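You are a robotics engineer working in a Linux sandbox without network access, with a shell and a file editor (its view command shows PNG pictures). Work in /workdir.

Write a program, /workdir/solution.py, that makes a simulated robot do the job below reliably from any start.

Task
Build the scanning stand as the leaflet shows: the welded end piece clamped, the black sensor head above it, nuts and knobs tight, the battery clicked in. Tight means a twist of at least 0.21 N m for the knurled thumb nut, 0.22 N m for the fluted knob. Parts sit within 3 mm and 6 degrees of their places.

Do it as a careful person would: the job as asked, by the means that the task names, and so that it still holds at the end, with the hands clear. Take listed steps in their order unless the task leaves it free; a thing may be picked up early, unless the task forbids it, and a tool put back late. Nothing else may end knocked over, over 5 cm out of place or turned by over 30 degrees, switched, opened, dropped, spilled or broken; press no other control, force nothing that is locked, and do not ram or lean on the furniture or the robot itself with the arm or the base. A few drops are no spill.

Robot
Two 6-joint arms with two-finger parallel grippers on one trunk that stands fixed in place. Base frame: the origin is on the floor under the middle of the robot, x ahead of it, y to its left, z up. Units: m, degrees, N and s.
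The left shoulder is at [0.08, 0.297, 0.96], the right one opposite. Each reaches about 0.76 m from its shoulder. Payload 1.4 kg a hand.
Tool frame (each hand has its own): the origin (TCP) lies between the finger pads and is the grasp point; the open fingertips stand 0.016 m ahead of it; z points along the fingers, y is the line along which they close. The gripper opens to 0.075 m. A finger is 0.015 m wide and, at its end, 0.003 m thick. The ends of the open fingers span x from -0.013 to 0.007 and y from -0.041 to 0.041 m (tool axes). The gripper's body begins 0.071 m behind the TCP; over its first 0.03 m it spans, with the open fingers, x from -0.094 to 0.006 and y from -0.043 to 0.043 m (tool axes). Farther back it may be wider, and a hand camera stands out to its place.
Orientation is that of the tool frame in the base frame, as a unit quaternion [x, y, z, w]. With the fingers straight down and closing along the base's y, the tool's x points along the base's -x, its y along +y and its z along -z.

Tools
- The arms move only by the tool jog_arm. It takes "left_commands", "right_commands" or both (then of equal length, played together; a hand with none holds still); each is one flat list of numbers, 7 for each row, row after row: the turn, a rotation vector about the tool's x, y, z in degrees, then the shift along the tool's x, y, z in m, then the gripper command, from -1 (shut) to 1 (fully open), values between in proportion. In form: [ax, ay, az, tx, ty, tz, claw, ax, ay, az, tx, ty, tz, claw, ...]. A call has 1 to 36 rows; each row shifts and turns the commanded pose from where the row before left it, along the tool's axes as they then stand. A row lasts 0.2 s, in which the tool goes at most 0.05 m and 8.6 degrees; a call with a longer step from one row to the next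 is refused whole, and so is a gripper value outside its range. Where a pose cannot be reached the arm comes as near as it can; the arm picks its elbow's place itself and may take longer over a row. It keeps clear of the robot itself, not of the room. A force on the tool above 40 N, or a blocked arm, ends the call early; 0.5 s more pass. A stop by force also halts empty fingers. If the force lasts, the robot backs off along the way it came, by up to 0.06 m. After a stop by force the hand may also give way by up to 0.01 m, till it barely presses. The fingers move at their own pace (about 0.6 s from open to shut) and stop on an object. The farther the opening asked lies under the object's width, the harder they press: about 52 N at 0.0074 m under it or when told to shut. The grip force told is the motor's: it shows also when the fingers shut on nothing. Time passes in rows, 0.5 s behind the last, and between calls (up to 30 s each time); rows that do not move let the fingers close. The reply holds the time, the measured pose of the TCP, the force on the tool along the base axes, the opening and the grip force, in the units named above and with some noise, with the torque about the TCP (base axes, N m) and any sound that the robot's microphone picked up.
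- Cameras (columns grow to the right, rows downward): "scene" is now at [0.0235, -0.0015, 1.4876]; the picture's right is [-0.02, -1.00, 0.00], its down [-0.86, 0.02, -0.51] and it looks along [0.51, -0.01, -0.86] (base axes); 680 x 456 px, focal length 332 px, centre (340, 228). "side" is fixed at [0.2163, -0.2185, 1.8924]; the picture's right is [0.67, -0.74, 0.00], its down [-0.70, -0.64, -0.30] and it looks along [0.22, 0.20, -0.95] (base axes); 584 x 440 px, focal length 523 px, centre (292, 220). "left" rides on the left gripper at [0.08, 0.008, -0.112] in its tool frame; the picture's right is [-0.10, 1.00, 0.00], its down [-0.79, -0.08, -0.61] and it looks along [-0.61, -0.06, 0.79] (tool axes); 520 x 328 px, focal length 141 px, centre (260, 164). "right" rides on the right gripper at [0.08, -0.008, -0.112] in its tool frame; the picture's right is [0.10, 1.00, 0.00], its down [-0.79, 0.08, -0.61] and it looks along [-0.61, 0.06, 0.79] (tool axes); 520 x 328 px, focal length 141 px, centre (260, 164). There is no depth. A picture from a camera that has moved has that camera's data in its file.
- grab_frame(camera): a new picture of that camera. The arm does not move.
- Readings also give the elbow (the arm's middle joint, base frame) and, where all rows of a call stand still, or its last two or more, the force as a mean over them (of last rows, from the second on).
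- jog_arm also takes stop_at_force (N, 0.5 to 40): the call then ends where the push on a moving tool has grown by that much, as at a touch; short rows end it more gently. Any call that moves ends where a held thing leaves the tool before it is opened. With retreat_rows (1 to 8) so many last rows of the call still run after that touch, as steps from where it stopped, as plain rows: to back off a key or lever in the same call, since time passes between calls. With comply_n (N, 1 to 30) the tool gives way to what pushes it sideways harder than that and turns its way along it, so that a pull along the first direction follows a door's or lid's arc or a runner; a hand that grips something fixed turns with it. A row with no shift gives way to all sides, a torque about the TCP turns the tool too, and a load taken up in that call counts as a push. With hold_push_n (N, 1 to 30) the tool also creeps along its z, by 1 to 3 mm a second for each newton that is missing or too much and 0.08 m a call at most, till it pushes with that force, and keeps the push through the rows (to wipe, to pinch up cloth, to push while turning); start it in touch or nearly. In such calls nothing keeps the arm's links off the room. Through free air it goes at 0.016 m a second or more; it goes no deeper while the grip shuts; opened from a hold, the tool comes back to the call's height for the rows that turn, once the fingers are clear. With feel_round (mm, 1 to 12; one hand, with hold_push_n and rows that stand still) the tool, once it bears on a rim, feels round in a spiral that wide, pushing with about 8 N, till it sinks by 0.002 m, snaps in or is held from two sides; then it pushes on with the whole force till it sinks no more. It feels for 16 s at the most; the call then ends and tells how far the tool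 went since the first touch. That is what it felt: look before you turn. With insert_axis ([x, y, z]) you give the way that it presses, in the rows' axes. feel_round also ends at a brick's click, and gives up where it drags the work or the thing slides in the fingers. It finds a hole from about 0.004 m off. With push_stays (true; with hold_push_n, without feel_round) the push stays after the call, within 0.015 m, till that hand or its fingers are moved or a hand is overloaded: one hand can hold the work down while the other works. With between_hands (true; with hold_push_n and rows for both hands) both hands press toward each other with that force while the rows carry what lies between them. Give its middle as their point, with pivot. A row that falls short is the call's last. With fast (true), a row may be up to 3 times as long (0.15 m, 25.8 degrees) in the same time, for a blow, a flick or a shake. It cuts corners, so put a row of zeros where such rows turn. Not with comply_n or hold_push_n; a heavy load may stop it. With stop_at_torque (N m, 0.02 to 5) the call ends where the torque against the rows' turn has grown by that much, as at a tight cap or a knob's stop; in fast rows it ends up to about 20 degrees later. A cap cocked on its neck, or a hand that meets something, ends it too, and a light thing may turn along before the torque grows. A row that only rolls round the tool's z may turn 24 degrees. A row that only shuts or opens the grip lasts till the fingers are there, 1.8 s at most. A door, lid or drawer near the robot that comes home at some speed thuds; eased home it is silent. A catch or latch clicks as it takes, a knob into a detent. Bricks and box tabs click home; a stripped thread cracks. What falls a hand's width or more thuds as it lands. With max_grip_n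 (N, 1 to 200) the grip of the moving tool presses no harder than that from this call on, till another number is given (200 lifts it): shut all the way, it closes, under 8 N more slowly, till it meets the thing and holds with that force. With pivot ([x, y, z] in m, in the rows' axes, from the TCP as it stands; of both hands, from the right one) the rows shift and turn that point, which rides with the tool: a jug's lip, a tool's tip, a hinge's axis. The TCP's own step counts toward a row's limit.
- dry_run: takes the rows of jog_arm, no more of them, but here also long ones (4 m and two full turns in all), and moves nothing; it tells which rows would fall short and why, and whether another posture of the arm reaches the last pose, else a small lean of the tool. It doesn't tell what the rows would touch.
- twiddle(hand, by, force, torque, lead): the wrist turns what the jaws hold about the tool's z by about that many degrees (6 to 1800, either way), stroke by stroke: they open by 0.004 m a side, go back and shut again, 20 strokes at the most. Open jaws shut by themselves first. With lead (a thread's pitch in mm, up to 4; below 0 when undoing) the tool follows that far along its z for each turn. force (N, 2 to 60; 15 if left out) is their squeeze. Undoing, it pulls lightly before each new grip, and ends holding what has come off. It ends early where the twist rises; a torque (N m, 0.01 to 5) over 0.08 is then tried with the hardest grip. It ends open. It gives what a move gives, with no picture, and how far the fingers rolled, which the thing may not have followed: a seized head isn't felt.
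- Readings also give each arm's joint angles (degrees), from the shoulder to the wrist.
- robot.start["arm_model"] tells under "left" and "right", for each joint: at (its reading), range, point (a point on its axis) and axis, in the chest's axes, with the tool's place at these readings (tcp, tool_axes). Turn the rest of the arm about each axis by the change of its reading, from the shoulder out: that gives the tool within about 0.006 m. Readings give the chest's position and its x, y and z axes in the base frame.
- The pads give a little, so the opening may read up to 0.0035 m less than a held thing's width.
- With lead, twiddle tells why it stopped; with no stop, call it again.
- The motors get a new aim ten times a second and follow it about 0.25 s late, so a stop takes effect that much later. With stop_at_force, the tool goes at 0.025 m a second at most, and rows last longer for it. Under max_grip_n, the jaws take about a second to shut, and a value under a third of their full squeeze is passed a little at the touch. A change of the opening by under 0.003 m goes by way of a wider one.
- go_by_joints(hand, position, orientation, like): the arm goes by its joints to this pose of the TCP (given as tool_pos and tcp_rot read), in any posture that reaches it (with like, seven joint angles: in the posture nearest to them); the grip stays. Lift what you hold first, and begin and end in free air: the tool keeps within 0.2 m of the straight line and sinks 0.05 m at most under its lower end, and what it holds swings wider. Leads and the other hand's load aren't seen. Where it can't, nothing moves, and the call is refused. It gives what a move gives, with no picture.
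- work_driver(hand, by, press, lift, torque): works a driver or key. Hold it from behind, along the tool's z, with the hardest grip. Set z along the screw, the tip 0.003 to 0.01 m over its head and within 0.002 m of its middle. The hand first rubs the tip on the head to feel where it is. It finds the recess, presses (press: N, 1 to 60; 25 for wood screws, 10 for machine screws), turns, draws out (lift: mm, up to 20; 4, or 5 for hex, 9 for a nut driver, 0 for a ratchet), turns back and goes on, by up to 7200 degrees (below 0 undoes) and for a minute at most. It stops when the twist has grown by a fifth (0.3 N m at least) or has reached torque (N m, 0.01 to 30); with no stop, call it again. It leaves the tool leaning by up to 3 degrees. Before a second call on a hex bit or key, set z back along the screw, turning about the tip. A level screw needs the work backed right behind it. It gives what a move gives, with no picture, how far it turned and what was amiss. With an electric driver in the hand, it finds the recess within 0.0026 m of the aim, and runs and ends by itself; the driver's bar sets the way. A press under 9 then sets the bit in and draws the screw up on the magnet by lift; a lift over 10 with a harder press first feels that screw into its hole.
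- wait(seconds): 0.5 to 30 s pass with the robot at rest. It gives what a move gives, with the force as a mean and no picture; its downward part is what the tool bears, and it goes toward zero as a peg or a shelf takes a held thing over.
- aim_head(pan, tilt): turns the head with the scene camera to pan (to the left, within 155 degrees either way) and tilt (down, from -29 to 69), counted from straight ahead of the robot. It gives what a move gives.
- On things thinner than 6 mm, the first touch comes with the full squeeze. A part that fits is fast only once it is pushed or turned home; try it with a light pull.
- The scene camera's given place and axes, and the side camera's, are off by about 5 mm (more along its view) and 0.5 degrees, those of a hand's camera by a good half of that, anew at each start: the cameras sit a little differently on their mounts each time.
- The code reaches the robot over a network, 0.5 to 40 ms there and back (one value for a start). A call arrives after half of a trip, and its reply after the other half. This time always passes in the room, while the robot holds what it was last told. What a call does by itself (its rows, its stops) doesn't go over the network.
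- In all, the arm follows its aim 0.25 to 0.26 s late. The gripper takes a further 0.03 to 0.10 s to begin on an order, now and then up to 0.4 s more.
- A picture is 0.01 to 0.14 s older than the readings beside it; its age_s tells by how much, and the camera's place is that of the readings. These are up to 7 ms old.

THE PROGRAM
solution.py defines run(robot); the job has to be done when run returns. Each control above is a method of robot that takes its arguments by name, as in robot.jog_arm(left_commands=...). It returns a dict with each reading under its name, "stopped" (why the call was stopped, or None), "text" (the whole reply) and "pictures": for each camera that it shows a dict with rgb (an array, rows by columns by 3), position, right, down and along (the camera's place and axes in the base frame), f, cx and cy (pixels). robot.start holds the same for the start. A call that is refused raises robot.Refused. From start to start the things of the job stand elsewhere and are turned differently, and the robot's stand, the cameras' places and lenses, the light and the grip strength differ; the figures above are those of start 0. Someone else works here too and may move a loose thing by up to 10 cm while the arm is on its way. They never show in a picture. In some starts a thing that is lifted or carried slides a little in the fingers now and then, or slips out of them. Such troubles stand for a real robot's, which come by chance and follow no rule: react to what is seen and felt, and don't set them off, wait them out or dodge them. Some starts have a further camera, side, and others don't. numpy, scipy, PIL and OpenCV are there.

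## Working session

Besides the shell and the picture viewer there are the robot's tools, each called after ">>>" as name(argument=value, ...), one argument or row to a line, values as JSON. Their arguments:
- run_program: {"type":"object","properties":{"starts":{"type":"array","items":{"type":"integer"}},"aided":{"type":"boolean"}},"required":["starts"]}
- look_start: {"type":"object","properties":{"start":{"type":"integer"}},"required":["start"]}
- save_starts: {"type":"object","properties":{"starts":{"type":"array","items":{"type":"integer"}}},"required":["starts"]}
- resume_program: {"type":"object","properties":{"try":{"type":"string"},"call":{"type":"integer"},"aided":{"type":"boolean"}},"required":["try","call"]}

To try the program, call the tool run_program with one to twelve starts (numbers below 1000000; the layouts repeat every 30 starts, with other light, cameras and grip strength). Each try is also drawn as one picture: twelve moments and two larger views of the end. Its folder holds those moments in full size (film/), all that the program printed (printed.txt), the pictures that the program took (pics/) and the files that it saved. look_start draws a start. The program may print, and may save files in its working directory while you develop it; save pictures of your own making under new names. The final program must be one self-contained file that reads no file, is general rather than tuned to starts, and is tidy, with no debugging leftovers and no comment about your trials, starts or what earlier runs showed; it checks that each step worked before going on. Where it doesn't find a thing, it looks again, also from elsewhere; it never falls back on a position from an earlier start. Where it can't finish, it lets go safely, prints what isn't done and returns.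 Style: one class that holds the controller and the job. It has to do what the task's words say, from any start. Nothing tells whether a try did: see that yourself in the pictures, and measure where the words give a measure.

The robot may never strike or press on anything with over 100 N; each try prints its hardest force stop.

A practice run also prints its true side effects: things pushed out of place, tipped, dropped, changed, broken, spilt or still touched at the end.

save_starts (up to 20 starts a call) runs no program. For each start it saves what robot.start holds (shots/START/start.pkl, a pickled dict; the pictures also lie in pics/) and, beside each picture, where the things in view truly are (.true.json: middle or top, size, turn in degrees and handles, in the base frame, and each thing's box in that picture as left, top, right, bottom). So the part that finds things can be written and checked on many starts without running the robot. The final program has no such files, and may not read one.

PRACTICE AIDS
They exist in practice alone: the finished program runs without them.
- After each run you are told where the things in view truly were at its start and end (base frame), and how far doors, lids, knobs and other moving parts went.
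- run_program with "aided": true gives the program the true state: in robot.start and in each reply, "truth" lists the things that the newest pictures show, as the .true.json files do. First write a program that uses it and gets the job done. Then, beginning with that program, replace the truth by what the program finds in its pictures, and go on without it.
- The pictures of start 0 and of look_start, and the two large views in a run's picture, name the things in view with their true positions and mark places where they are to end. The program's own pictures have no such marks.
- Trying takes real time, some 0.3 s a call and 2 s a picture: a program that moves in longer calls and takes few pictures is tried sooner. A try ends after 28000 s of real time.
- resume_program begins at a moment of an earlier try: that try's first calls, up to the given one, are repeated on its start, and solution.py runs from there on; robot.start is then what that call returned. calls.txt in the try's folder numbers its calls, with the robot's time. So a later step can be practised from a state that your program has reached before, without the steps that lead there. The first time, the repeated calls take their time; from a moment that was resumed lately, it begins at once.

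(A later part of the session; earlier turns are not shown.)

```bash
cd /workdir/dev; cat p50_parts.py p60_spot.py
```

```text
# ------------------------------------------------------------------- kit
# The bench's axes have their origin on the table top under the middle of the base plate.

DECK = 22
BLACK_RINGS = [(27, -50), (27, 50), (-27, 0)]
YELLOW_RINGS = [(-27, -50), (-27, 50)]
WHITE_RINGS = [(62, -100), (-62, 100)]
SPARE_HOLES = [(62, 0), (-62, 0), (62, 100), (-62, -100)]
SCREWS = [(x, y) for x in (-76, 76) for y in (-156, 156)]
UNEVEN = np.array([(*at, 0) for at in BLACK_RINGS + YELLOW_RINGS + WHITE_RINGS + SPARE_HOLES
                   + SCREWS]) * MM

PLATE = joined(
    box(180, 340, 0.5, DECK, step=3),
    *[circle(11.45, DECK, *at) for at in BLACK_RINGS + YELLOW_RINGS + WHITE_RINGS],
    *[circle(5.1, DECK, *at) for at in YELLOW_RINGS + WHITE_RINGS + SPARE_HOLES],
    *[painted('black', box(31.2, 31.2, DECK, 52, y=148 * s), window(18.5, 18.5, 52, y=148 * s),
              *[box(3.8, 13.3, DECK, 29.5, x, 103 * s) for x in (13.8, -13.8)]) for s in SIDES],
    *[lathed((3.8, DECK), (3.8, 64), y=84 * s) for s in SIDES])
TABLE = joined(box(712, 1280, -40, 0, x=124, step=99))
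LEAFLET = joined(box(2, 420, 0, 297, x=1, step=3))
RACKS = joined(
    box(88.5, 184, 0, 20, -121, 310, step=3),
    box(95, 12, 0, 16.5, 7.5, 371.5), box(95, 12, 0, 16.5, 7.5, 392),
    box(38, 102, 0, 4, 113, 318), *[box(28.5, 28.5, 4, 27, 113, 318 + 32 * s) for s in SIDES],
    box(12, 180, 0, 4, -156), *[box(70, 12, 0, 14, -156, 90 * s) for s in SIDES])
POST_RACK = pose([(113 * MM, (318 + 32 * s) * MM, 4 * MM) for s in SIDES])
BRIDGE_RACK = pose((-156 * MM, 0, 14 * MM), 90 * Z)

# What has the colour of a part on the plate and the racks without being one.
MARKS = joined(
    *[lathed((11.5, DECK - 1), (11.5, DECK), x=x, y=y)
      for x, y in BLACK_RINGS + YELLOW_RINGS + WHITE_RINGS],
    *[lathed((5.5, DECK - 1), (5.5, DECK), x=x, y=y)
      for x, y in SPARE_HOLES + SCREWS
      + [(x, y) for x in (-145, -97) for y in (239, 287, 335, 383)]],
    *[piece for s in SIDES for piece in (box(31.5, 31.5, DECK, 52, y=148 * s),
                                         box(32, 13.5, DECK, 29.5, y=103 * s))],
    box(95, 9, 0, 16.5, 7.5, 382))


def grips(height, width, ways=(0,), xs=(0,), y=0, bite=8, cost=0.0, tilts=range(-63, 73, 9)):
    """Grips at these points of a part, which the fingertips pass by the bite.

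    The hand leans by each of the tilts toward each of the ways.
    """
    return [Record(width=width * MM, cost=cost, point=np.array([x, y, height]) * MM,
                   tool=pose(np.array([x, y, height]) * MM, way * Z) @ spin(Y, 180 - tilt)
                   @ pose((MM, 0, (bite - 16) * MM)))
            for x in xs for way in ways for tilt in tilts]


def peg_grips(width):
    """Grips on a peg that stands, lies, or stands on its head."""
    return (grips(25, width, bite=6.5)
            + grips(23, width, bite=2, cost=0.3, tilts=(-54, -45, -36, 36, 45, 54))
            + grips(21, width, bite=4.5, cost=0.3, tilts=(-105, -90, -75, 75, 90, 105, 180))
            + grips(6, 10, bite=2, cost=0.5, tilts=(-135, -126, -120, 120, 126, 135))
            + grips(4, 10, bite=2, cost=1, tilts=(-90, -75, 75, 90)))


def skin_of(shape, step=1.2 * MM):
    """Points all over the surface of a shape."""
    low, high = shape.points.min(0), shape.points.max(0)
    points = corners_of(*[np.arange(a + 1e-4, b, step) for a, b in zip(low, high)])
    outside = np.min([(points @ one.planes[:, :3].T + one.planes[:, 3]).max(1)
                      for one in shape.solids], 0)
    return np.r_[points[(outside < 0) & (outside > -step)], shape.edges[:, :3]]


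def pinch(skin, tool):
    """The grip that the fingers get on this surface from this pose, if it is a firm one."""
    points = apply(inverse(tool), skin)
    least = np.interp(-points[:, 2], -FINGER[:, 0] * MM, FINGER[:, 1] * MM)
    inside = np.min([points[:, 0] - least, 6.5 * MM - points[:, 0], 0.016 - points[:, 2]], 0)
    inner, outer = points[inside > 2.5 * MM], points[inside > -MM]
    if len(inner) < 10:
        return None
    ends = np.array([inner[s * inner[:, 1] > (s * inner[:, 1]).max() - MM].mean(0) for s in SIDES])
    width, middle, span = np.ptp(outer[:, 1]), ends.mean(0), np.ptp(inner[:, 1])
    if not 0.01 < width < min(0.062, span + 1.5 * MM) or angle(ends[0] - ends[1], Y) > 25:
        return None
    near = points[np.linalg.norm((points - middle)[:, ::2], axis=1) < 0.012]
    rocked = unit(Y + np.array([lean * axis for lean in (0.14, 0.4) for axis in (X, -X, Z, -Z)]))
    if np.ptp(near @ rocked.T, axis=0).min() < np.ptp(near[:, 1]) - 0.8 * MM:
        return None
    return Record(width=width, cost=1.3 + (width - span) / MM + abs(middle[2] - 0.005) / 0.01,
                  point=apply(tool, middle), tool=tool @ pose(middle[1] * Y))


def entry(depth, lean=0, tip=(0, 0, 0), ways=range(0, 360, 30), thread=0):
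    """How a part enters its seat: its tip meets the mouth at this depth above its end place.

    It is stroked over the mouth along one of the ways, leaning so that its low edge catches:
    forward for a peg, backward for a hole.
    """
    return Record(depth=depth * MM, lean=lean, tip=np.array(tip) * MM, thread=thread * MM,
                  ways=spin(Z, np.array(ways))[:, :3, 0])


def kind(shape, folds, weight, seats, entry, grips, rests=(0 * Y,)):
    """A sort of part.

    It looks alike so many times in a turn, and comes to rest tipped by the given rotation vectors.
    """
    tipped = pose(turn=rests)
    grips = [grip for grip in grips
             for balls in [hand_balls(0, round(grip.width / MM) + 8)]
             if room(apply(grip.tool, balls[:, :3]), balls[:, 3], [(shape, ORIGIN)]) > 0]
    return Record(shape=shape, twins=spin(Z, np.arange(folds) * 360 / folds), round=folds == ROUND,
                  colour=next(one.colour for one in shape.solids if one.colour), grips=grips,
                  rests=shifted(tipped, -apply(tipped, shape.points).min(1) * Z), weight=weight,
                  seats=[pose(np.array(seat[:3]) * MM, seat[3] * Z) for seat in seats],
                  **vars(entry))


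ROUND = 24
PEG_FOOT = DECK - 14
STEM = lathed((4.8, 0), (4.8, 14))
BOTH_WAYS, ACROSS, DIAGONALS = (0, 180), (90, 270), (45, 135, 225, 315)
PEGS = ('rest button', 'locating pin', 'reference target')
CARRIERS = ('sensor bridge', 'black sensor head')

# The parts in the leaflet's order.
KINDS = {
    'rest button': kind(
        joined(STEM, painted('black', lathed((9.85, 14.2), (9.85, 27.8)))),
        ROUND, 0.4, [(*at, PEG_FOOT, 0) for at in BLACK_RINGS], entry(14, 9),
        peg_grips(20), (0 * Y, 90 * Y, 70 * Y, 180 * Y)),
    'locating pin': kind(
        painted('brass', STEM, lathed((7.9, 14.2), (7.9, 27.6)),
                lathed((3.9, 27.6), (3.9, 34), (1.8, 41))),
        ROUND, 0.4, [(*at, PEG_FOOT, 0) for at in YELLOW_RINGS], entry(14, 9),
        peg_grips(16), (0 * Y, 90 * Y)),
    'welded end piece': kind(
        painted('olive', box(130, 80, 0, 2.8), *[circle(4.4, 2.8, 50 * s, -27) for s in SIDES],
                box(56, 45, 2.8, 42.6, y=9.5), window(50, 39, 42.6, y=9.5)),
        1, 4.2, [(0, 0, 36, -90)], entry(13, tip=(0, -27, 0)),
        grips(28, 45, BOTH_WAYS, y=9.5, bite=12) + grips(28, 56, ACROSS, y=9.5, bite=12, cost=0.5)),
    'strap clamp': kind(
        painted('red', box(10, 22, 0, 16.8, x=-22), circle(4.5, 27, -3),
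                solid(np.r_[corners_of((-27, 16), (-11, 11), (16.8, 27)),
                            corners_of((27,), (-8.9, 8.9), (16.8, 22.5))])),
        1, 1, [(0, -81, DECK, 90), (0, 81, DECK, -90)], entry(25, -8, (-3, 0, 17)),
        grips(22, 22, BOTH_WAYS, (-8,)) + grips(25, 22, BOTH_WAYS, (-8,), bite=6, cost=0.3),
        (21 * Y, 0 * Y, 90 * X, -90 * X, 180 * X)),
    'knurled thumb nut': kind(
        painted('brass', lathed((10.5, 0), (10.5, 5.3)), lathed((13.7, 5.3), (13.7, 16)),
                circle(4.15, 16)),
        ROUND, 0.6, [(0, -84, 49, 0), (0, 84, 49, 0)], entry(7.5, -8, thread=7.5),
        grips(11, 27) + grips(11, 27, bite=5, cost=0.3), (0 * Y, 90 * Y)),
    'reference target': kind(
        joined(STEM, lathed((4.2, 26), (4.2, 34)),
               painted('white', lathed((7.8, 14.3), (7.8, 26)), ball(12, 44))),
        ROUND, 0.4, [(*at, PEG_FOOT, 0) for at in WHITE_RINGS], entry(14, 9),
        grips(44, 24, tilts=range(-135, 136, 9)), (0 * Y, 81 * Y, 48 * Y)),
    'square post': kind(
        joined(painted('steel', box(18, 18, 0, 152)), lathed((3.8, 152), (3.8, 173))),
        4, 1.5, [(0, -148, DECK, 0), (0, 148, DECK, 0)], entry(30, 5, ways=DIAGONALS),
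        grips(135, 18, bite=16) + grips(100, 18, bite=16), (0 * Y, 90 * Y)),
    'sensor bridge': kind(
        painted('blue', box(324, 56, 0, 8, step=3), circle(18, 8),
                *[joined(box(4.2, 40, 8, 16, 44 * s), circle(4.3, 8, 148 * s)) for s in SIDES]),
        2, 3.7, [(0, 0, 174, 90)], entry(21, -8, ways=ACROSS),
        grips(4, 56, bite=12) + grips(6, 56, bite=5, cost=1)
        + grips(4, 56, xs=(-25, 25), bite=12, cost=3)
        + grips(15, 4, (90,), (-44, 44), bite=1.5, cost=3.5)),
    'fluted knob': kind(
        painted('black', lathed((8.4, 0), (8.4, 7.7)),
                lathed((16.5, 7.7), (16.5, 18), (11.5, 20.2), (3, 22))),
        ROUND, 0.3, [(0, -148, 182, 0), (0, 148, 182, 0)], entry(6, -8, thread=7),
        grips(13, 33, bite=9) + grips(13, 33, bite=5, cost=0.3), (0 * Y, 38 * Y, 180 * Y)),
    'black sensor head': kind(
        joined(lathed((15, 0), (15, 22)), box(80, 50, 22, 26),
               painted('black', box(79, 49.5, 26, 72), box(51.2, 39.4, 72, 80.5),
                       window(45.2, 33, 80.5))),
        2, 3, [(0, 0, 160, 90)], entry(22),
        grips(55, 50, bite=14) + grips(65, 50, bite=9, cost=0.5)
        + grips(62, 50, xs=(-20, 20), bite=14, cost=2) + grips(82, 51, (90,), bite=4, cost=4)),
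    'battery': kind(
        painted('orange', box(43.6, 31.6, 0, 28)),
        2, 0.6, [(0, 0, 234.5, 90)], entry(6, 5, ways=DIAGONALS),
        grips(21, 32) + grips(21, 44, (90,))),
}


# --------------------------------------------------------- spotting parts

def ramp(values, none, full):
    return np.clip((values - none) / (full - none), 0, 1)


def cover(view, bodies, colour=None):
    """The pixels that these bodies, or their solids of one colour, take up."""
    mask = np.zeros(view.rgb.shape[:2], np.uint8)
    for shape, frame in bodies:
        eye = apply(inverse(frame), view.pose[:3, 3])
        for one in sorted(shape.solids, key=lambda one: -np.linalg.norm(one.middle - eye)):
            pixels, depth = project(view, apply(frame, one.corners))
            if depth.max() > 0.01:
                corners = cv2.convexHull(np.int32(pixels.clip(-1e4, 1e4) * 16))
                cv2.fillConvexPoly(mask, corners, int(colour in (None, one.colour)), shift=4)
    return mask


def grown(mask, pixels):
    return cv2.dilate(mask, cv2.getStructuringElement(cv2.MORPH_ELLIPSE, (2 * pixels + 1,) * 2))


def colour_maps(view, screens):
    """For each colour of the kit, how much each pixel has it, judged against the table's wood."""
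    spots = corners_of(np.arange(-0.21, 0.4, 0.02), np.arange(-0.57, 0.58, 0.02), (0.002,))
    pixels, depth = project(view, spots)
    bare = in_picture(view, pixels) & (depth > 0.03) & ~hidden(view.pose[:3, 3], spots, screens, 0)
    wood = sample(view.rgb, pixels[None, bare])[0] if bare.any() else view.rgb.reshape(-1, 3)
    red, green, blue = np.moveaxis(np.log(view.rgb / np.median(wood + 1, 0) + 0.04), 2, 0)
    blur = [cv2.GaussianBlur(one, (0, 0), 0.7) for one in (green - red, blue - green)]
    light, (greener, bluer) = np.maximum(red, green - 0.15), blur
    black = (ramp(light - 0.5 * (bluer + greener).clip(0, 0.4), -0.55, -0.95)
             * ramp(greener, -0.4, -0.2) * ramp(greener, 0.6, 0.4) * ramp(bluer, -0.45, -0.2))
    gleam = -grown(-grown(black, 4), 4) * ramp(bluer + greener, 0.1, 0.25)
    return {
        'black': np.maximum(black, gleam),
        'brass': ramp(bluer, -0.22, -0.5) * ramp(greener, -0.48, -0.36) * ramp(greener, 0.12, 0.04),
        'red': ramp(greener, -0.25, -0.5) * ramp(bluer, -0.45, -0.25),
        'orange': ramp(greener, -0.08, -0.2) * ramp(bluer, -0.04, -0.2),
        'steel': ramp(bluer + greener, 0.04, 0.14) * ramp(light, -1, -0.7),
        'white': ramp(np.maximum(bluer, bluer / 2 + 1.5 * greener), 0.06, 0.18)
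        * ramp(light, -0.7, -0.3) * ramp(greener, 0.5, 0.35),
        'olive': np.maximum(ramp(greener - 0.55 * bluer, 0.05, 0.11) * ramp(greener, 0.02, 0.07),
                            ramp(light, -0.6, -1) * ramp(bluer, 0.15, 0))
        * ramp(greener, 0.45, 0.3) * ramp(greener, -0.25, -0.1),
        'blue': ramp(greener, 0.33, 0.55)}


def on_table(points, margin):
    """Which points lie over the table, grown by the margin, short of its far corners."""
    off = (points - TABLE.middle)[..., :2]
    return ((np.abs(off) < TABLE.solids[0].half[:2] + margin).all(-1)
            & (off[..., 0] + np.abs(off[..., 1]) < 0.8))


def evidence(view, bodies):
    """For each colour: 1 where it shows unexplained, -1 where not, near 0 where things confuse."""
    fixed = [(PLATE, ORIGIN), (RACKS, ORIGIN)]
    rows, columns = np.indices(view.rgb.shape[:2])
    beyond = ~on_table(ray_to_height(view, np.dstack([columns, rows]), 0.015), 0.01)
    grey = grown(cover(view, fixed), 2) > 0
    busy = (grown(cover(view, bodies + [(MARKS, ORIGIN)]), 2) > 0) | beyond
    maps = {}
    for colour, share in view.colours.items():
        confusing = busy | grey & (colour in ('white', 'steel', 'olive'))
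        trust = np.where(share > 0.5, np.where(confusing, 0.1, 1), np.where(busy, 0.3, 1))
        maps[colour] = np.float32((2 * share - 1) * trust)
    return maps


def likeness(view, maps, kind, frame, screens=(), slide=0.0):
    """How much the picture looks like the part at this pose, up to about 2.

    The part may slide level by this share of its size in the picture; its best pose comes second.
    """
    middle = apply(frame, kind.shape.middle)
    pixels, depth = project(view, apply(frame, kind.shape.points))
    places, tangents = outline(view, kind.shape, frame, screens, 100)
    if depth.min() < 0.02 or len(places) < 6:
        return 0.0, frame
    corner, size = np.floor(pixels.min(0)) - 5, np.int32(np.ptp(pixels, axis=0)) + 12
    crop = Record(pose=view.pose, focal=view.focal, centre=view.centre - corner,
                  rgb=np.empty((*size[::-1], 0)))
    inside = cover(crop, [(kind.shape, frame)], kind.colour)
    whole = grown(cover(crop, [(kind.shape, frame)]), 1)
    steps = np.linspace(-1, 1, 11) * slide * np.sqrt(whole.sum()) if slide else (0,)
    shifts = corners_of(steps, steps, (0,))[:, None, :2]

    def over(mask):
        spots = np.argwhere(mask)[:, ::-1] + corner
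        return sample(maps[kind.colour], spots[::len(spots) // 250 + 1] + shifts)

    if not inside.any():
        return 0.0, frame
    frames = shifted(np.repeat(frame[None], len(shifts), 0), ray_to_height(
        view, project(view, middle)[0] + shifts[:, 0], middle[2]) - middle if slide else 0)
    score = (over(inside).mean(1) - 1.5 * over(grown(whole, 2) - whole).clip(0, 1).mean(1)
             + 1.5 * edge_support(view, frames, places, tangents, 1 if slide else 0))
    return score.max(), frames[np.argmax(score)]


def ground_height(points):
    """The height of the table, the plate or the peg block under these points."""
    heights = np.zeros(points.shape[:-1])
    for one in (PLATE.solids[0], RACKS.solids[0]):
        heights[(np.abs(points - one.middle) < one.half)[..., :2].all(-1)] = one.corners[:, 2].max()
    return heights


def higher_than(level, bodies):
    """The bodies without those of their solids that end at this level or under it."""
    return [(Record(points=shape.points, solids=[
        one for one in shape.solids if apply(frame, one.corners)[:, 2].max() > level + MM]), frame)
        for shape, frame in bodies]


def blobs(view, maps, kind, centre, reach):
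    """The pixels and ground levels, within reach of the centre, where the part's colour gathers."""
    steps, found = np.arange(-reach, reach, 3 * MM), []
    for level in (0, DECK * MM):
        grid = corners_of(centre[0] + steps, centre[1] + steps, (level,))
        grid = grid.reshape(len(steps), len(steps), 3)
        pixels, depth = project(view, grid + min(kind.shape.middle[2], 0.035) * Z)
        share = sample(maps[kind.colour], pixels) * (in_picture(view, pixels) & (depth > 0.03))
        share = cv2.GaussianBlur(ramp(share, 0.12, 1), (0, 0), 0.45 * kind.shape.radius / (3 * MM),
                                 borderType=cv2.BORDER_CONSTANT)
        peaks = (share >= cv2.dilate(share, np.ones((5, 5)))) & (share > 0.08)
        if level:
            peaks &= ground_height(grid) > 0
        found += [(much, pixel, level) for much, pixel in zip(share[peaks], pixels[peaks])]
    return [one[1:] for one in sorted(found, key=lambda one: -one[0])]


def rest_poses(kind, rests, step):
    """Poses in which the part can lie with its middle over the origin, and how odd each is."""
    for rest in rests:
        folds = len(kind.twins) if abs(rest[2, 2]) > 0.99 else 1
        odd = 0.25 * (rest[2, 2] < 0.9)
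        for yaw in np.arange(0, 360 / folds - 1, 30 if odd else step):
            frame = spin(Z, yaw) @ rest
            yield shifted(frame, -apply(frame, kind.shape.middle) * (1, 1, 0)), odd


def settled(shots, kind, frame, tip=1.0, rise=1.5 * MM):
    """The part's likeness and pose after a fit to these (view, maps, screens) shots."""
    freedom = np.diag([6 * MM, 6 * MM, rise, tip, tip, 12])
    frame = fit([(view, screens) for view, _, screens in shots], kind.shape, frame, freedom,
                (4, 3, 2, 2) if len(shots) > 1 else (3, 2, 2, 2)).pose
    return np.mean([likeness(view, maps, kind, frame, screens)[0]
                    for view, maps, screens in shots]), frame


def best_pose(shots, kind, pixel, level):
    """The likeness and pose of a part that rests on this level, with its colour at this pixel."""
    view, maps, _ = shots[0]
    solids = [one for one in kind.shape.solids if one.colour]
    patch = np.average([one.middle for one in solids], 0, [one.half.prod() for one in solids])
    guesses = []
    for frame, odd in rest_poses(kind, kind.rests, 5 if kind.shape.radius > 0.1 else 15):
        at = apply(frame, patch)
        frame = shifted(frame, ray_to_height(view, pixel, at[2] + level) - at)
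        endwise = abs(unit(view.pose[:3, 3] - frame[:3, 3]) @ frame[:3, 2])
        doubt = odd * (2 / len(shots) + 2 * ramp(endwise, 0.7, 0.9) / len(shots) ** 2)
        guesses.append((*likeness(view, maps, kind, frame, slide=0.35), doubt))
    guesses.sort(key=lambda one: one[2] - one[0])
    rise, fits = 10 * MM if kind.shape.radius > 0.1 else 1.5 * MM, []
    for score, frame, doubt in guesses[:4 * len(shots)]:
        if score >= guesses[0][0] - 0.5:
            frame = likeness(view, maps, kind, frame, slide=0.15)[1]
            score, frame = settled(shots, kind, frame, rise=rise)
            sunk = room(apply(frame, kind.shape.marks), 0, [(PLATE, ORIGIN)]) < -0.004
            fits.append((score - 0.15 * (level > 0) - 0.5 * sunk, frame, doubt))
    return (max(score - 0.2 * (doubt > 0) for score, _, doubt in fits),
            max(fits, key=lambda one: one[0] - one[2])[1])


LIKELY = 0.7

# Large parts are looked for first, so that their patches are not taken for small ones.
SEARCH_ORDER = [('sensor bridge', 'welded end piece', 'battery'),
                ('black sensor head', 'strap clamp'),
                ('fluted knob', 'rest button', 'knurled thumb nut', 'locating pin',
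                 'reference target'),
                ('square post',)]


def middle_of(part):
    return apply(part.pose, part.kind.shape.middle)


def offset(part, frame):
    """How far the part's tip is from where it would be at this pose."""
    return apply(part.pose, part.kind.tip) - apply(frame, part.kind.tip)


def apart(a, b):
    """The level distance between points."""
    return np.linalg.norm((a - b)[..., :2], axis=-1)
```

```bash
cd /workdir/dev; cat p70_motion.py p80_calib.py
```

```text
# -------------------------------------------------------------- the job

WIDE_OPEN = 0.075
MOVE_COST = 2.5
PUSH = 2.5
RUN_UP = 0.003
OVERHEAD = 0.085
FIRM_TWIST = 0.48


class StandBuilder:
    """Finds the parts, and puts them together in the leaflet's order."""

    def __init__(self, robot):
        self.robot = robot
        self.mishaps = (RuntimeError, LookupError, ValueError, robot.Refused)
        self.chance = np.random.default_rng(0)
        self.fixtures = [(TABLE, ORIGIN), (PLATE, ORIGIN), (RACKS, ORIGIN)]
        self.trunk = []
        self.parts = []
        self.scene_pose = None
        self.lost_at = np.full(3, np.inf)
        self.carrier = ORIGIN
        self.clicked = False
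        self.arms = [self.new_arm('left', 1), self.new_arm('right', -1)]
        self.read(robot.start)

    def new_arm(self, name, side):
        stand = pose((0.06, 0.3 * side, 0.96))
        return Record(name=name, side=side, stand=stand, foot=stand, mount=None, errors=USUAL,
                      spread=np.diag(DOUBT ** 2), joints=None, command=None, synced=False,
                      drag=np.array([-DRAG, DRAG]), ways=np.zeros(6), opening=WIDE_OPEN,
                      part=None, hold=None)

    # ---------------------------------------------------------- moving

    def read(self, reply):
        """Takes the readings of a reply into the arms' state."""
        self.clicked |= 'snap' in reply.get('text', '').partition('heard')[2]
        for arm in self.arms:
            arm.angles = list(reply[f'{arm.name}_joint angles'])
            arm.gap = max(0.0, reply[f'{arm.name}_finger_gap'])
            arm.force = np.array(reply.get(f'{arm.name}_mean force')
                                 or reply[f'{arm.name}_wrist_force'])
            arm.moment = np.array(reply[f'{arm.name}_moment'])
            signs = (-arm.side, 1, 1, 1, arm.side, arm.side)
            tool = chain((np.delete(arm.angles, 2) - (0, 0, 90, 90, 90, 0)) * signs)[-1]
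            tool[:3, 3] = reply[f'{arm.name}_tool_pos'] - arm.stand[:3, 3]
            before, arm.joints = arm.joints, joints_for(tool)
            if arm.command is None:
                arm.command, arm.synced = arm.joints, False
            if before is not None:
                self.forget(arm, np.exp(-np.abs(arm.joints - before).max() / 20))
            arm.sides = np.tanh((arm.command - arm.joints) / DRAG * 2)
            self.locate(arm)
        return reply

    @staticmethod
    def locate(arm):
        arm.tool = true_tool(arm, arm.errors)
        arm.posture = arm.joints + joint_errors(arm.errors, arm.joints, arm.sides)
        if arm.part:
            arm.part.pose = arm.tool @ arm.hold

    @staticmethod
    def forget(arm, kept):
        """Lets the part of the hand's error that follows no rule fade to this share."""
        share = np.ones_like(DOUBT)
        share[WANDER] = kept
        arm.errors = arm.errors * share
        arm.spread = arm.spread * np.outer(share, share) + np.diag((1 - share ** 2) * DOUBT ** 2)

    def send(self, arm, commands, **options):
        """Plays these joint commands, one or more rows each; returns the last reply.

        A nearly straight elbow is moved slowly, since the hand then lags its readings.
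        """
        if not arm.synced:
            self.sync(arm)
        commands = np.array([arm.command, *np.clip(commands, LOWEST - RESERVE, HIGHEST + RESERVE)])
        claw = float(np.clip(2 * arm.opening / WIDE_OPEN - 1, -1, 1))
        aims, rows = chain(commands)[-1], []
        lags = np.abs(np.diff(straightness(commands[:, 2] - STRAIGHT))) * 14
        for aim, goal, lag in zip(aims, aims[1:], lags):
            count = 1 + int(max(np.linalg.norm(goal[:3, 3] - aim[:3, 3]) / 0.048, lag,
                                np.linalg.norm(turn_between(aim, goal)) / 8.4))
            steps = between(aim, goal, np.arange(count + 1) / count)
            rows += [[*turn_between(ORIGIN, change), *change[:3, 3], claw]
                     for change in inverse(steps[:-1]) @ steps[1:]]
        for first in range(0, len(rows), 36):
            flat = np.ravel(rows[first:first + 36]).tolist()
            reply = self.robot.jog_arm(**{f'{arm.name}_commands': flat}, **options)
            if reply['stopped']:
                break
        arm.command = None if reply['stopped'] else commands[-1]
        self.read(reply)
        if arm.part and arm.gap < max(arm.grip.width - 0.007, MM):
            part, arm.part = arm.part, None
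            self.lose(part, 'slipped out of the fingers')
        return reply

    def sync(self, arm):
        """Gives the arm an absolute command, so that it is known where the next rows start."""
        aim = arm.stand @ chain(arm.command)[-1]
        try:
            self.read(self.robot.go_by_joints(
                hand=arm.name, position=aim[:3, 3].tolist(), like=arm.angles,
                orientation=Rotation.from_matrix(aim[:3, :3]).as_quat().tolist()))
            arm.synced = True
        except self.robot.Refused:
            arm.synced = False

    @staticmethod
    def leads(arm, postures, ways):
        """How far the command must lead the readings, for friction and for what the hand holds."""
        lead = arm.drag.mean(0) + ways * (arm.drag[1] - arm.drag[0]) / 2
        if arm.part:
            kind = arm.part.kind
            lead = lead + strain(postures, apply(arm.hold, kind.shape.middle), kind.weight * Z)
        return lead

    def follow(self, arm, path, free=True, **options):
        """Moves through these true postures.

        In free air the friction is learnt from how far the joints trail at the end.
        """
        if leeway(arm, path[-1]) < min(leeway(arm, arm.posture), -4):
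            raise RuntimeError(f'the {arm.name} arm does not reach so far')
        ways = []
        for step in np.diff(path, axis=0, prepend=[arm.posture]):
            arm.ways = np.clip(arm.ways + step / DRAG * 6, -1, 1)
            ways.append(arm.ways)
        readings = path - joint_errors(arm.errors, path - arm.errors[OFFSET], np.array(ways))
        commands = readings + self.leads(arm, path, np.array(ways))
        reply = self.send(arm, [*commands, commands[-1]], **options)
        if free and reply['stopped']:
            raise RuntimeError(f"the {arm.name} arm was {reply['stopped']}")
        if free and np.linalg.norm((chain(readings[-1])[-1] - chain(arm.joints)[-1])[:3, 3]) > 0.03:
            arm.command, arm.synced = arm.joints, False
            raise RuntimeError(f'the {arm.name} arm fell short of its way')
        if free:
            weights = np.clip([-arm.ways, arm.ways], 0, 1)
            arm.drag = np.clip(arm.drag + 0.5 * weights * (readings[-1] - arm.joints),
                               [-2.5 * DRAG, -0.3 * DRAG], [0.3 * DRAG, 2.5 * DRAG])
        return reply

    def bear(self, arm, frame, force, rows=2):
        """Commands the held part to this pose, and so far beyond it as to exert this force."""
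        tool = frame @ inverse(arm.hold)
        aim, lower = posture(arm, np.array([tool, shifted(tool, -2 * MM * Z)]))
        arm.ways = np.clip((lower - aim) / DRAG * 6, -1, 1)
        command = (aim - joint_errors(arm.errors, arm.joints, arm.ways)
                   + self.leads(arm, aim, arm.ways)
                   + strain(aim, apply(arm.hold, arm.part.kind.tip), force))
        return self.send(arm, np.linspace(arm.command, command, rows + 1)[1:])

    def glide(self, arm, tool, step=0.012, **options):
        """Moves the tool straight to this pose."""
        count = 1 + int(max(np.linalg.norm(tool[:3, 3] - arm.tool[:3, 3]) / step,
                            np.linalg.norm(turn_between(arm.tool, tool)) / 6))
        tools = between(arm.tool, tool, np.arange(1, count + 1) / count)
        return self.follow(arm, posture(arm, tools), **options)

    def lift(self, arm, height, **options):
        self.glide(arm, self.raised(arm, arm.tool, height), **options)

    def open_to(self, arm, opening, **options):
        arm.opening = min(opening, WIDE_OPEN)
        return self.send(arm, [arm.command] * 2, **options)

    def bodies(self, arm=None, without=None, alone=False):
        """All that may stand in the way of this arm, or in a camera's view."""
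        skipped = (without, arm and arm.part)
        return (self.fixtures + (self.trunk if arm else [])
                + [(part.kind.shape, part.pose) for part in self.parts
                   if not any(part is other for other in skipped)]
                + [body for other in self.arms if other is not arm and not alone
                   for body in arm_bodies(other)])

    def travel(self, arm, tool):
        """Moves the tool to this pose, round everything on the bench."""
        self.sync(arm)
        corners = self.route(arm, tool)
        places = chain(corners)[-1][:, :3, 3]
        rows = np.maximum(np.linalg.norm(np.diff(places, axis=0), axis=1) / 0.04,
                          np.abs(np.diff(corners, axis=0)).max(1) / 8)
        marks = np.r_[0, np.cumsum(rows + 1e-6)]
        count = int(marks[-1]) + 4
        pace = np.minimum(np.minimum(np.arange(count), np.arange(count)[::-1]) + 1, 3)
        stops = np.cumsum(pace) / pace.sum() * marks[-1]
        self.follow(arm, np.stack([np.interp(stops, marks, one) for one in corners.T], 1))

    def route(self, arm, tool, strays=0):
        """The corners, as postures, of a short way with room to spare."""
        bodies, gap, load = self.bodies(arm), max(arm.gap, arm.opening), np.zeros((0, 4))
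        if arm.part:
            points = apply(arm.hold, arm.part.kind.shape.marks)
            load = np.c_[points, np.full(len(points), 2 * MM)]
        ends = np.array([arm.posture, posture(arm, tool)])
        at_ends = arm_room(arm, ends, gap, bodies, load)
        nodes = np.vstack([self.detours(arm, end, strays) for end in ends])
        nodes = np.r_[ends, nodes[arm_room(arm, nodes, gap, bodies, load) > 0.004]]
        places = chain(nodes)[-1][:, :3, 3]
        low = ramp(arm_room(arm, nodes, gap, bodies[:1], load, OVERHEAD), OVERHEAD, 0.04)
        lengths = (np.linalg.norm(places[:, None] - places, axis=2) + 0.03
                   + np.abs(nodes[:, None] - nodes).max(2) * 0.002)

        @cache
        def spare(first, second):
            count = 3 + int(lengths[first, second] / 0.012)
            postures = np.linspace(nodes[first], nodes[second], count)
            away = np.linalg.norm(chain(postures)[-1][:, None, :3, 3] - places[:2], axis=2)
            free = arm_room(arm, postures, gap, bodies, load)
            return np.where(free > (at_ends - MM + 0.15 * away).min(1), np.inf, free).min()

        for wanted in (0.022, 0.012, 0.004):
            costs = lengths + 2 * np.maximum(low[:, None], low) * apart(places[:, None], places)
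            while True:
                earlier = dijkstra(costs, indices=1, return_predecessors=True)[1]
                if earlier[0] < 0:
                    break
                way = [0]
                while way[-1] != 1:
                    way.append(earlier[way[-1]])
                tight = next((leg for leg in zip(way, way[1:]) if spare(*leg) < wanted), None)
                if tight is None:
                    return nodes[way]
                costs[tight] = costs[tight[::-1]] = 0
        if strays:
            raise LookupError(f'the {arm.name} arm finds no free way')
        return self.route(arm, tool, strays=60)

    def detours(self, arm, joints, strays):
        """Postures above and behind this one, also with the wrist straight, and some at random."""
        tool, plain = true_chain(arm, joints * [(1, 1, 1, 1, 1, 1), (1, 1, 1, 1, 0, 0)])[-1]
        shifts = pose([up * Z - back * spin(Z, joints[0])[:3, 0]
                       for up in (0.03, 0.08, 0.14, 0.21, 0.3) for back in (0, 0.04, 0.11, 0.22)])
        nudges = pose(self.chance.normal(-0.03 * Z, (0.03, 0.01, 0.02), (strays, 3)),
                      self.chance.normal(0, (5, 15, 5), (strays, 3)))
        postures = posture(arm, np.r_[shifts @ tool, shifts @ plain, tool @ nudges])
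        return postures[leeway(arm, postures) > 0]

    @staticmethod
    def raised(arm, tool, height):
        """This tool pose so much higher, or as high as the arm gets."""
        tools = pose(np.outer(np.linspace(0, height, 13), Z)) @ tool
        return tools[np.cumprod(leeway(arm, posture(arm, tools[1:])) > -1.5).sum()]

    def parking(self, arm):
        return arm.foot @ chain(np.array([48 * arm.side, -3, 9, -42, 0, 0.0]))[-1]

    def park(self, arm):
        if np.linalg.norm(arm.tool[:3, 3] - self.parking(arm)[:3, 3]) > 0.04:
            self.travel(arm, self.parking(arm))

    # ----------------------------------------------------- calibrating

    def picture(self, camera):
        return view_of(self.robot.grab_frame(camera=camera)['pictures'][camera])

    def find_bench(self):
        """Clears the head camera's view, and finds the base plate in it."""
        for arm in self.arms:
            self.sync(arm)
            self.glide(arm, self.parking(arm), step=0.035)
        for tilt in (56, 50, 62):
            self.read(self.robot.aim_head(pan=0, tilt=tilt))
            view = self.picture('scene')
            guess = sweep(view, PLATE, pose((0.52, 0, 0.74)), (0.2, 0.3, 12))
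            best = fit([(view, [])], PLATE, guess, np.c_[LEVEL * 0.03, LEVEL_TURN * 5,
                                                         camera_freedom(view, guess[:3, 3])],
                       (5, 4, 3, 2, 2, 2), most=600)
            if best.found > 0.55:
                bench = pose(best.pose[:3, 3], heading(best.pose[:3, 0]) * Z)
                self.scene_pose = inverse(best.pose) @ view.pose
                for arm in self.arms:
                    arm.foot = inverse(bench) @ arm.stand
                    self.locate(arm)
                view.pose = self.scene_pose
                self.trunk = [(TRUNK, inverse(bench))]
                leaning = pose((0.22, 0, 0), 30 * Y)
                self.fixtures.append((LEAFLET, sweep(view, LEAFLET, leaning, (0.1, 0.2, 18))))
                return
        raise RuntimeError('the base plate is not to be seen')

    def learn(self, arm, view, screens, shape, camera_for, far=False):
        """Corrects the arm's errors by how a known shape shows in a picture of its camera.

        camera_for gives the camera's pose in the shape's axes for given errors.
        """
        view.pose = camera_for(arm.errors)
        values, vectors = np.linalg.eigh(arm.spread / np.outer(DOUBT, DOUBT))
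        root = DOUBT[:, None] * vectors * np.sqrt(values.clip(0, None))
        seeming = view.pose @ inverse(camera_for(arm.errors + 0.01 * root.T))
        turns = Rotation.from_matrix(seeming[:, :3, :3]).as_rotvec(degrees=True)
        freedom = 100 * np.c_[apply(seeming, shape.middle) - shape.middle, turns].T
        if far:
            best = search(view, screens, shape, ORIGIN, freedom)
        else:
            best = fit([(view, screens)], shape, ORIGIN, freedom, (5, 4, 3, 2, 2, 2), most=500)
        if best.count < 100 or best.found < 0.6 or np.linalg.norm(best.amounts) > 8:
            return False
        arm.errors = arm.errors + root @ best.amounts
        arm.spread = root @ np.linalg.solve(np.eye(len(root)) + best.told / 2, root.T)
        view.pose = camera_for(arm.errors)
        return True

    def look(self, arm, far=False):
        """A picture from the hand, whose pose is corrected by what shows of the stand."""
        def on_hand(errors):
            return arm.mount @ small_motion(errors[..., MOUNT])

        view = self.picture(arm.name)
        if arm.mount is None:
            arm.mount = inverse(arm.stand @ chain(arm.joints)[-1]) @ view.pose
        if far:
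            self.learn(arm, view, [], finger_outline(arm.gap), on_hand, far)
        self.forget(arm, 0.97)
        marks = [part for part in self.parts if part.seat is not None and part.name in CARRIERS]
        stand = joined(PLATE, *[moved(part.kind.shape, part.pose) for part in marks])
        screens = [(shape, frame) for shape, frame in self.bodies(arm)[2:] + arm_bodies(arm)[-1:]
                   if not any(frame is part.pose for part in marks)]
        if arm.part:
            screens.append((arm.part.kind.shape, arm.part.pose))
        view.anchored = self.learn(arm, view, screens, stand,
                                   lambda errors: true_tool(arm, errors) @ on_hand(errors), far)
        self.locate(arm)
        view.robot = [body for one in self.arms for body in arm_bodies(one)[-(one is arm):]]
        return view

    def overview(self):
        """A picture from the head, with the arms out of the way."""
        for arm in self.arms:
            self.park(arm)
        view = self.picture('scene')
        view.pose = self.scene_pose
        view.robot = [body for arm in self.arms for body in arm_bodies(arm)]
        return view

    def viewpoints(self, arm, target, nearest, farthest, margin=0.025, without=None):
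        """Tool poses, with room round them, from which the hand's camera sees this point."""
        count, uniform = 5000, self.chance.uniform
        swing = heading(target - arm.foot[:3, 3])
        tools = (spin(Z, swing + uniform(-80, 80, count)) @ spin(Y, uniform(-80, 0, count))
                 @ spin(Z, uniform(-90, 90, count)) @ FINGERS_DOWN)
        rays = unit(np.c_[uniform(-0.42, -0.1, count), uniform(-0.5, 0.5, count), np.ones(count)])
        spots = EYE + rays * uniform(nearest, farthest, (count, 1))
        tools = shifted(tools, target - np.einsum('nij,nj->ni', tools[:, :3, :3], spots))
        tools = tools[(leeway(arm, posture(arm, tools)) > 12) & (tools[:, 2, 3] > OVERHEAD)][:500]
        bodies = self.bodies(arm) + [(TABLE, pose((OVERHEAD - 0.02 - margin) * Z))]
        tools = tools[arm_room(arm, posture(arm, tools), WIDE_OPEN, bodies, enough=0.07) > margin]
        return tools[~hidden(target, apply(tools, EYE), self.bodies(arm, without), 0)]

    def calibrate(self, arm):
        """Looks at the base plate from unlike postures till the arm's errors are known."""
        seen = []
        for _ in range(16):
            tools = self.viewpoints(arm, 0.03 * Z, 0.2, 0.36, 0.03 if seen else 0.06)
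            eyes = apply(tools, EYE)
            bent = posture(arm, tools)[:, 2] > STRAIGHT + 40 * (len(seen) < 3)
            tools = tools[bent & (angle(eyes, Z) < (65 if seen else 50))]
            postures = posture(arm, tools)
            if seen:
                merit = np.linalg.norm((postures[:, None] - seen) * (3, 1, 1, 1, 1, 0.5),
                                       axis=2).min(1)
            else:
                merit = -np.abs(postures[:, 4:]).sum(1)
            self.travel(arm, tools[np.argmax(merit)])
            if self.look(arm, far=True).anchored:
                seen.append(postures[np.argmax(merit)])
            if len(seen) == 7:
                return self.park(arm)
        raise RuntimeError(f'the {arm.name} camera does not find the base plate')
```

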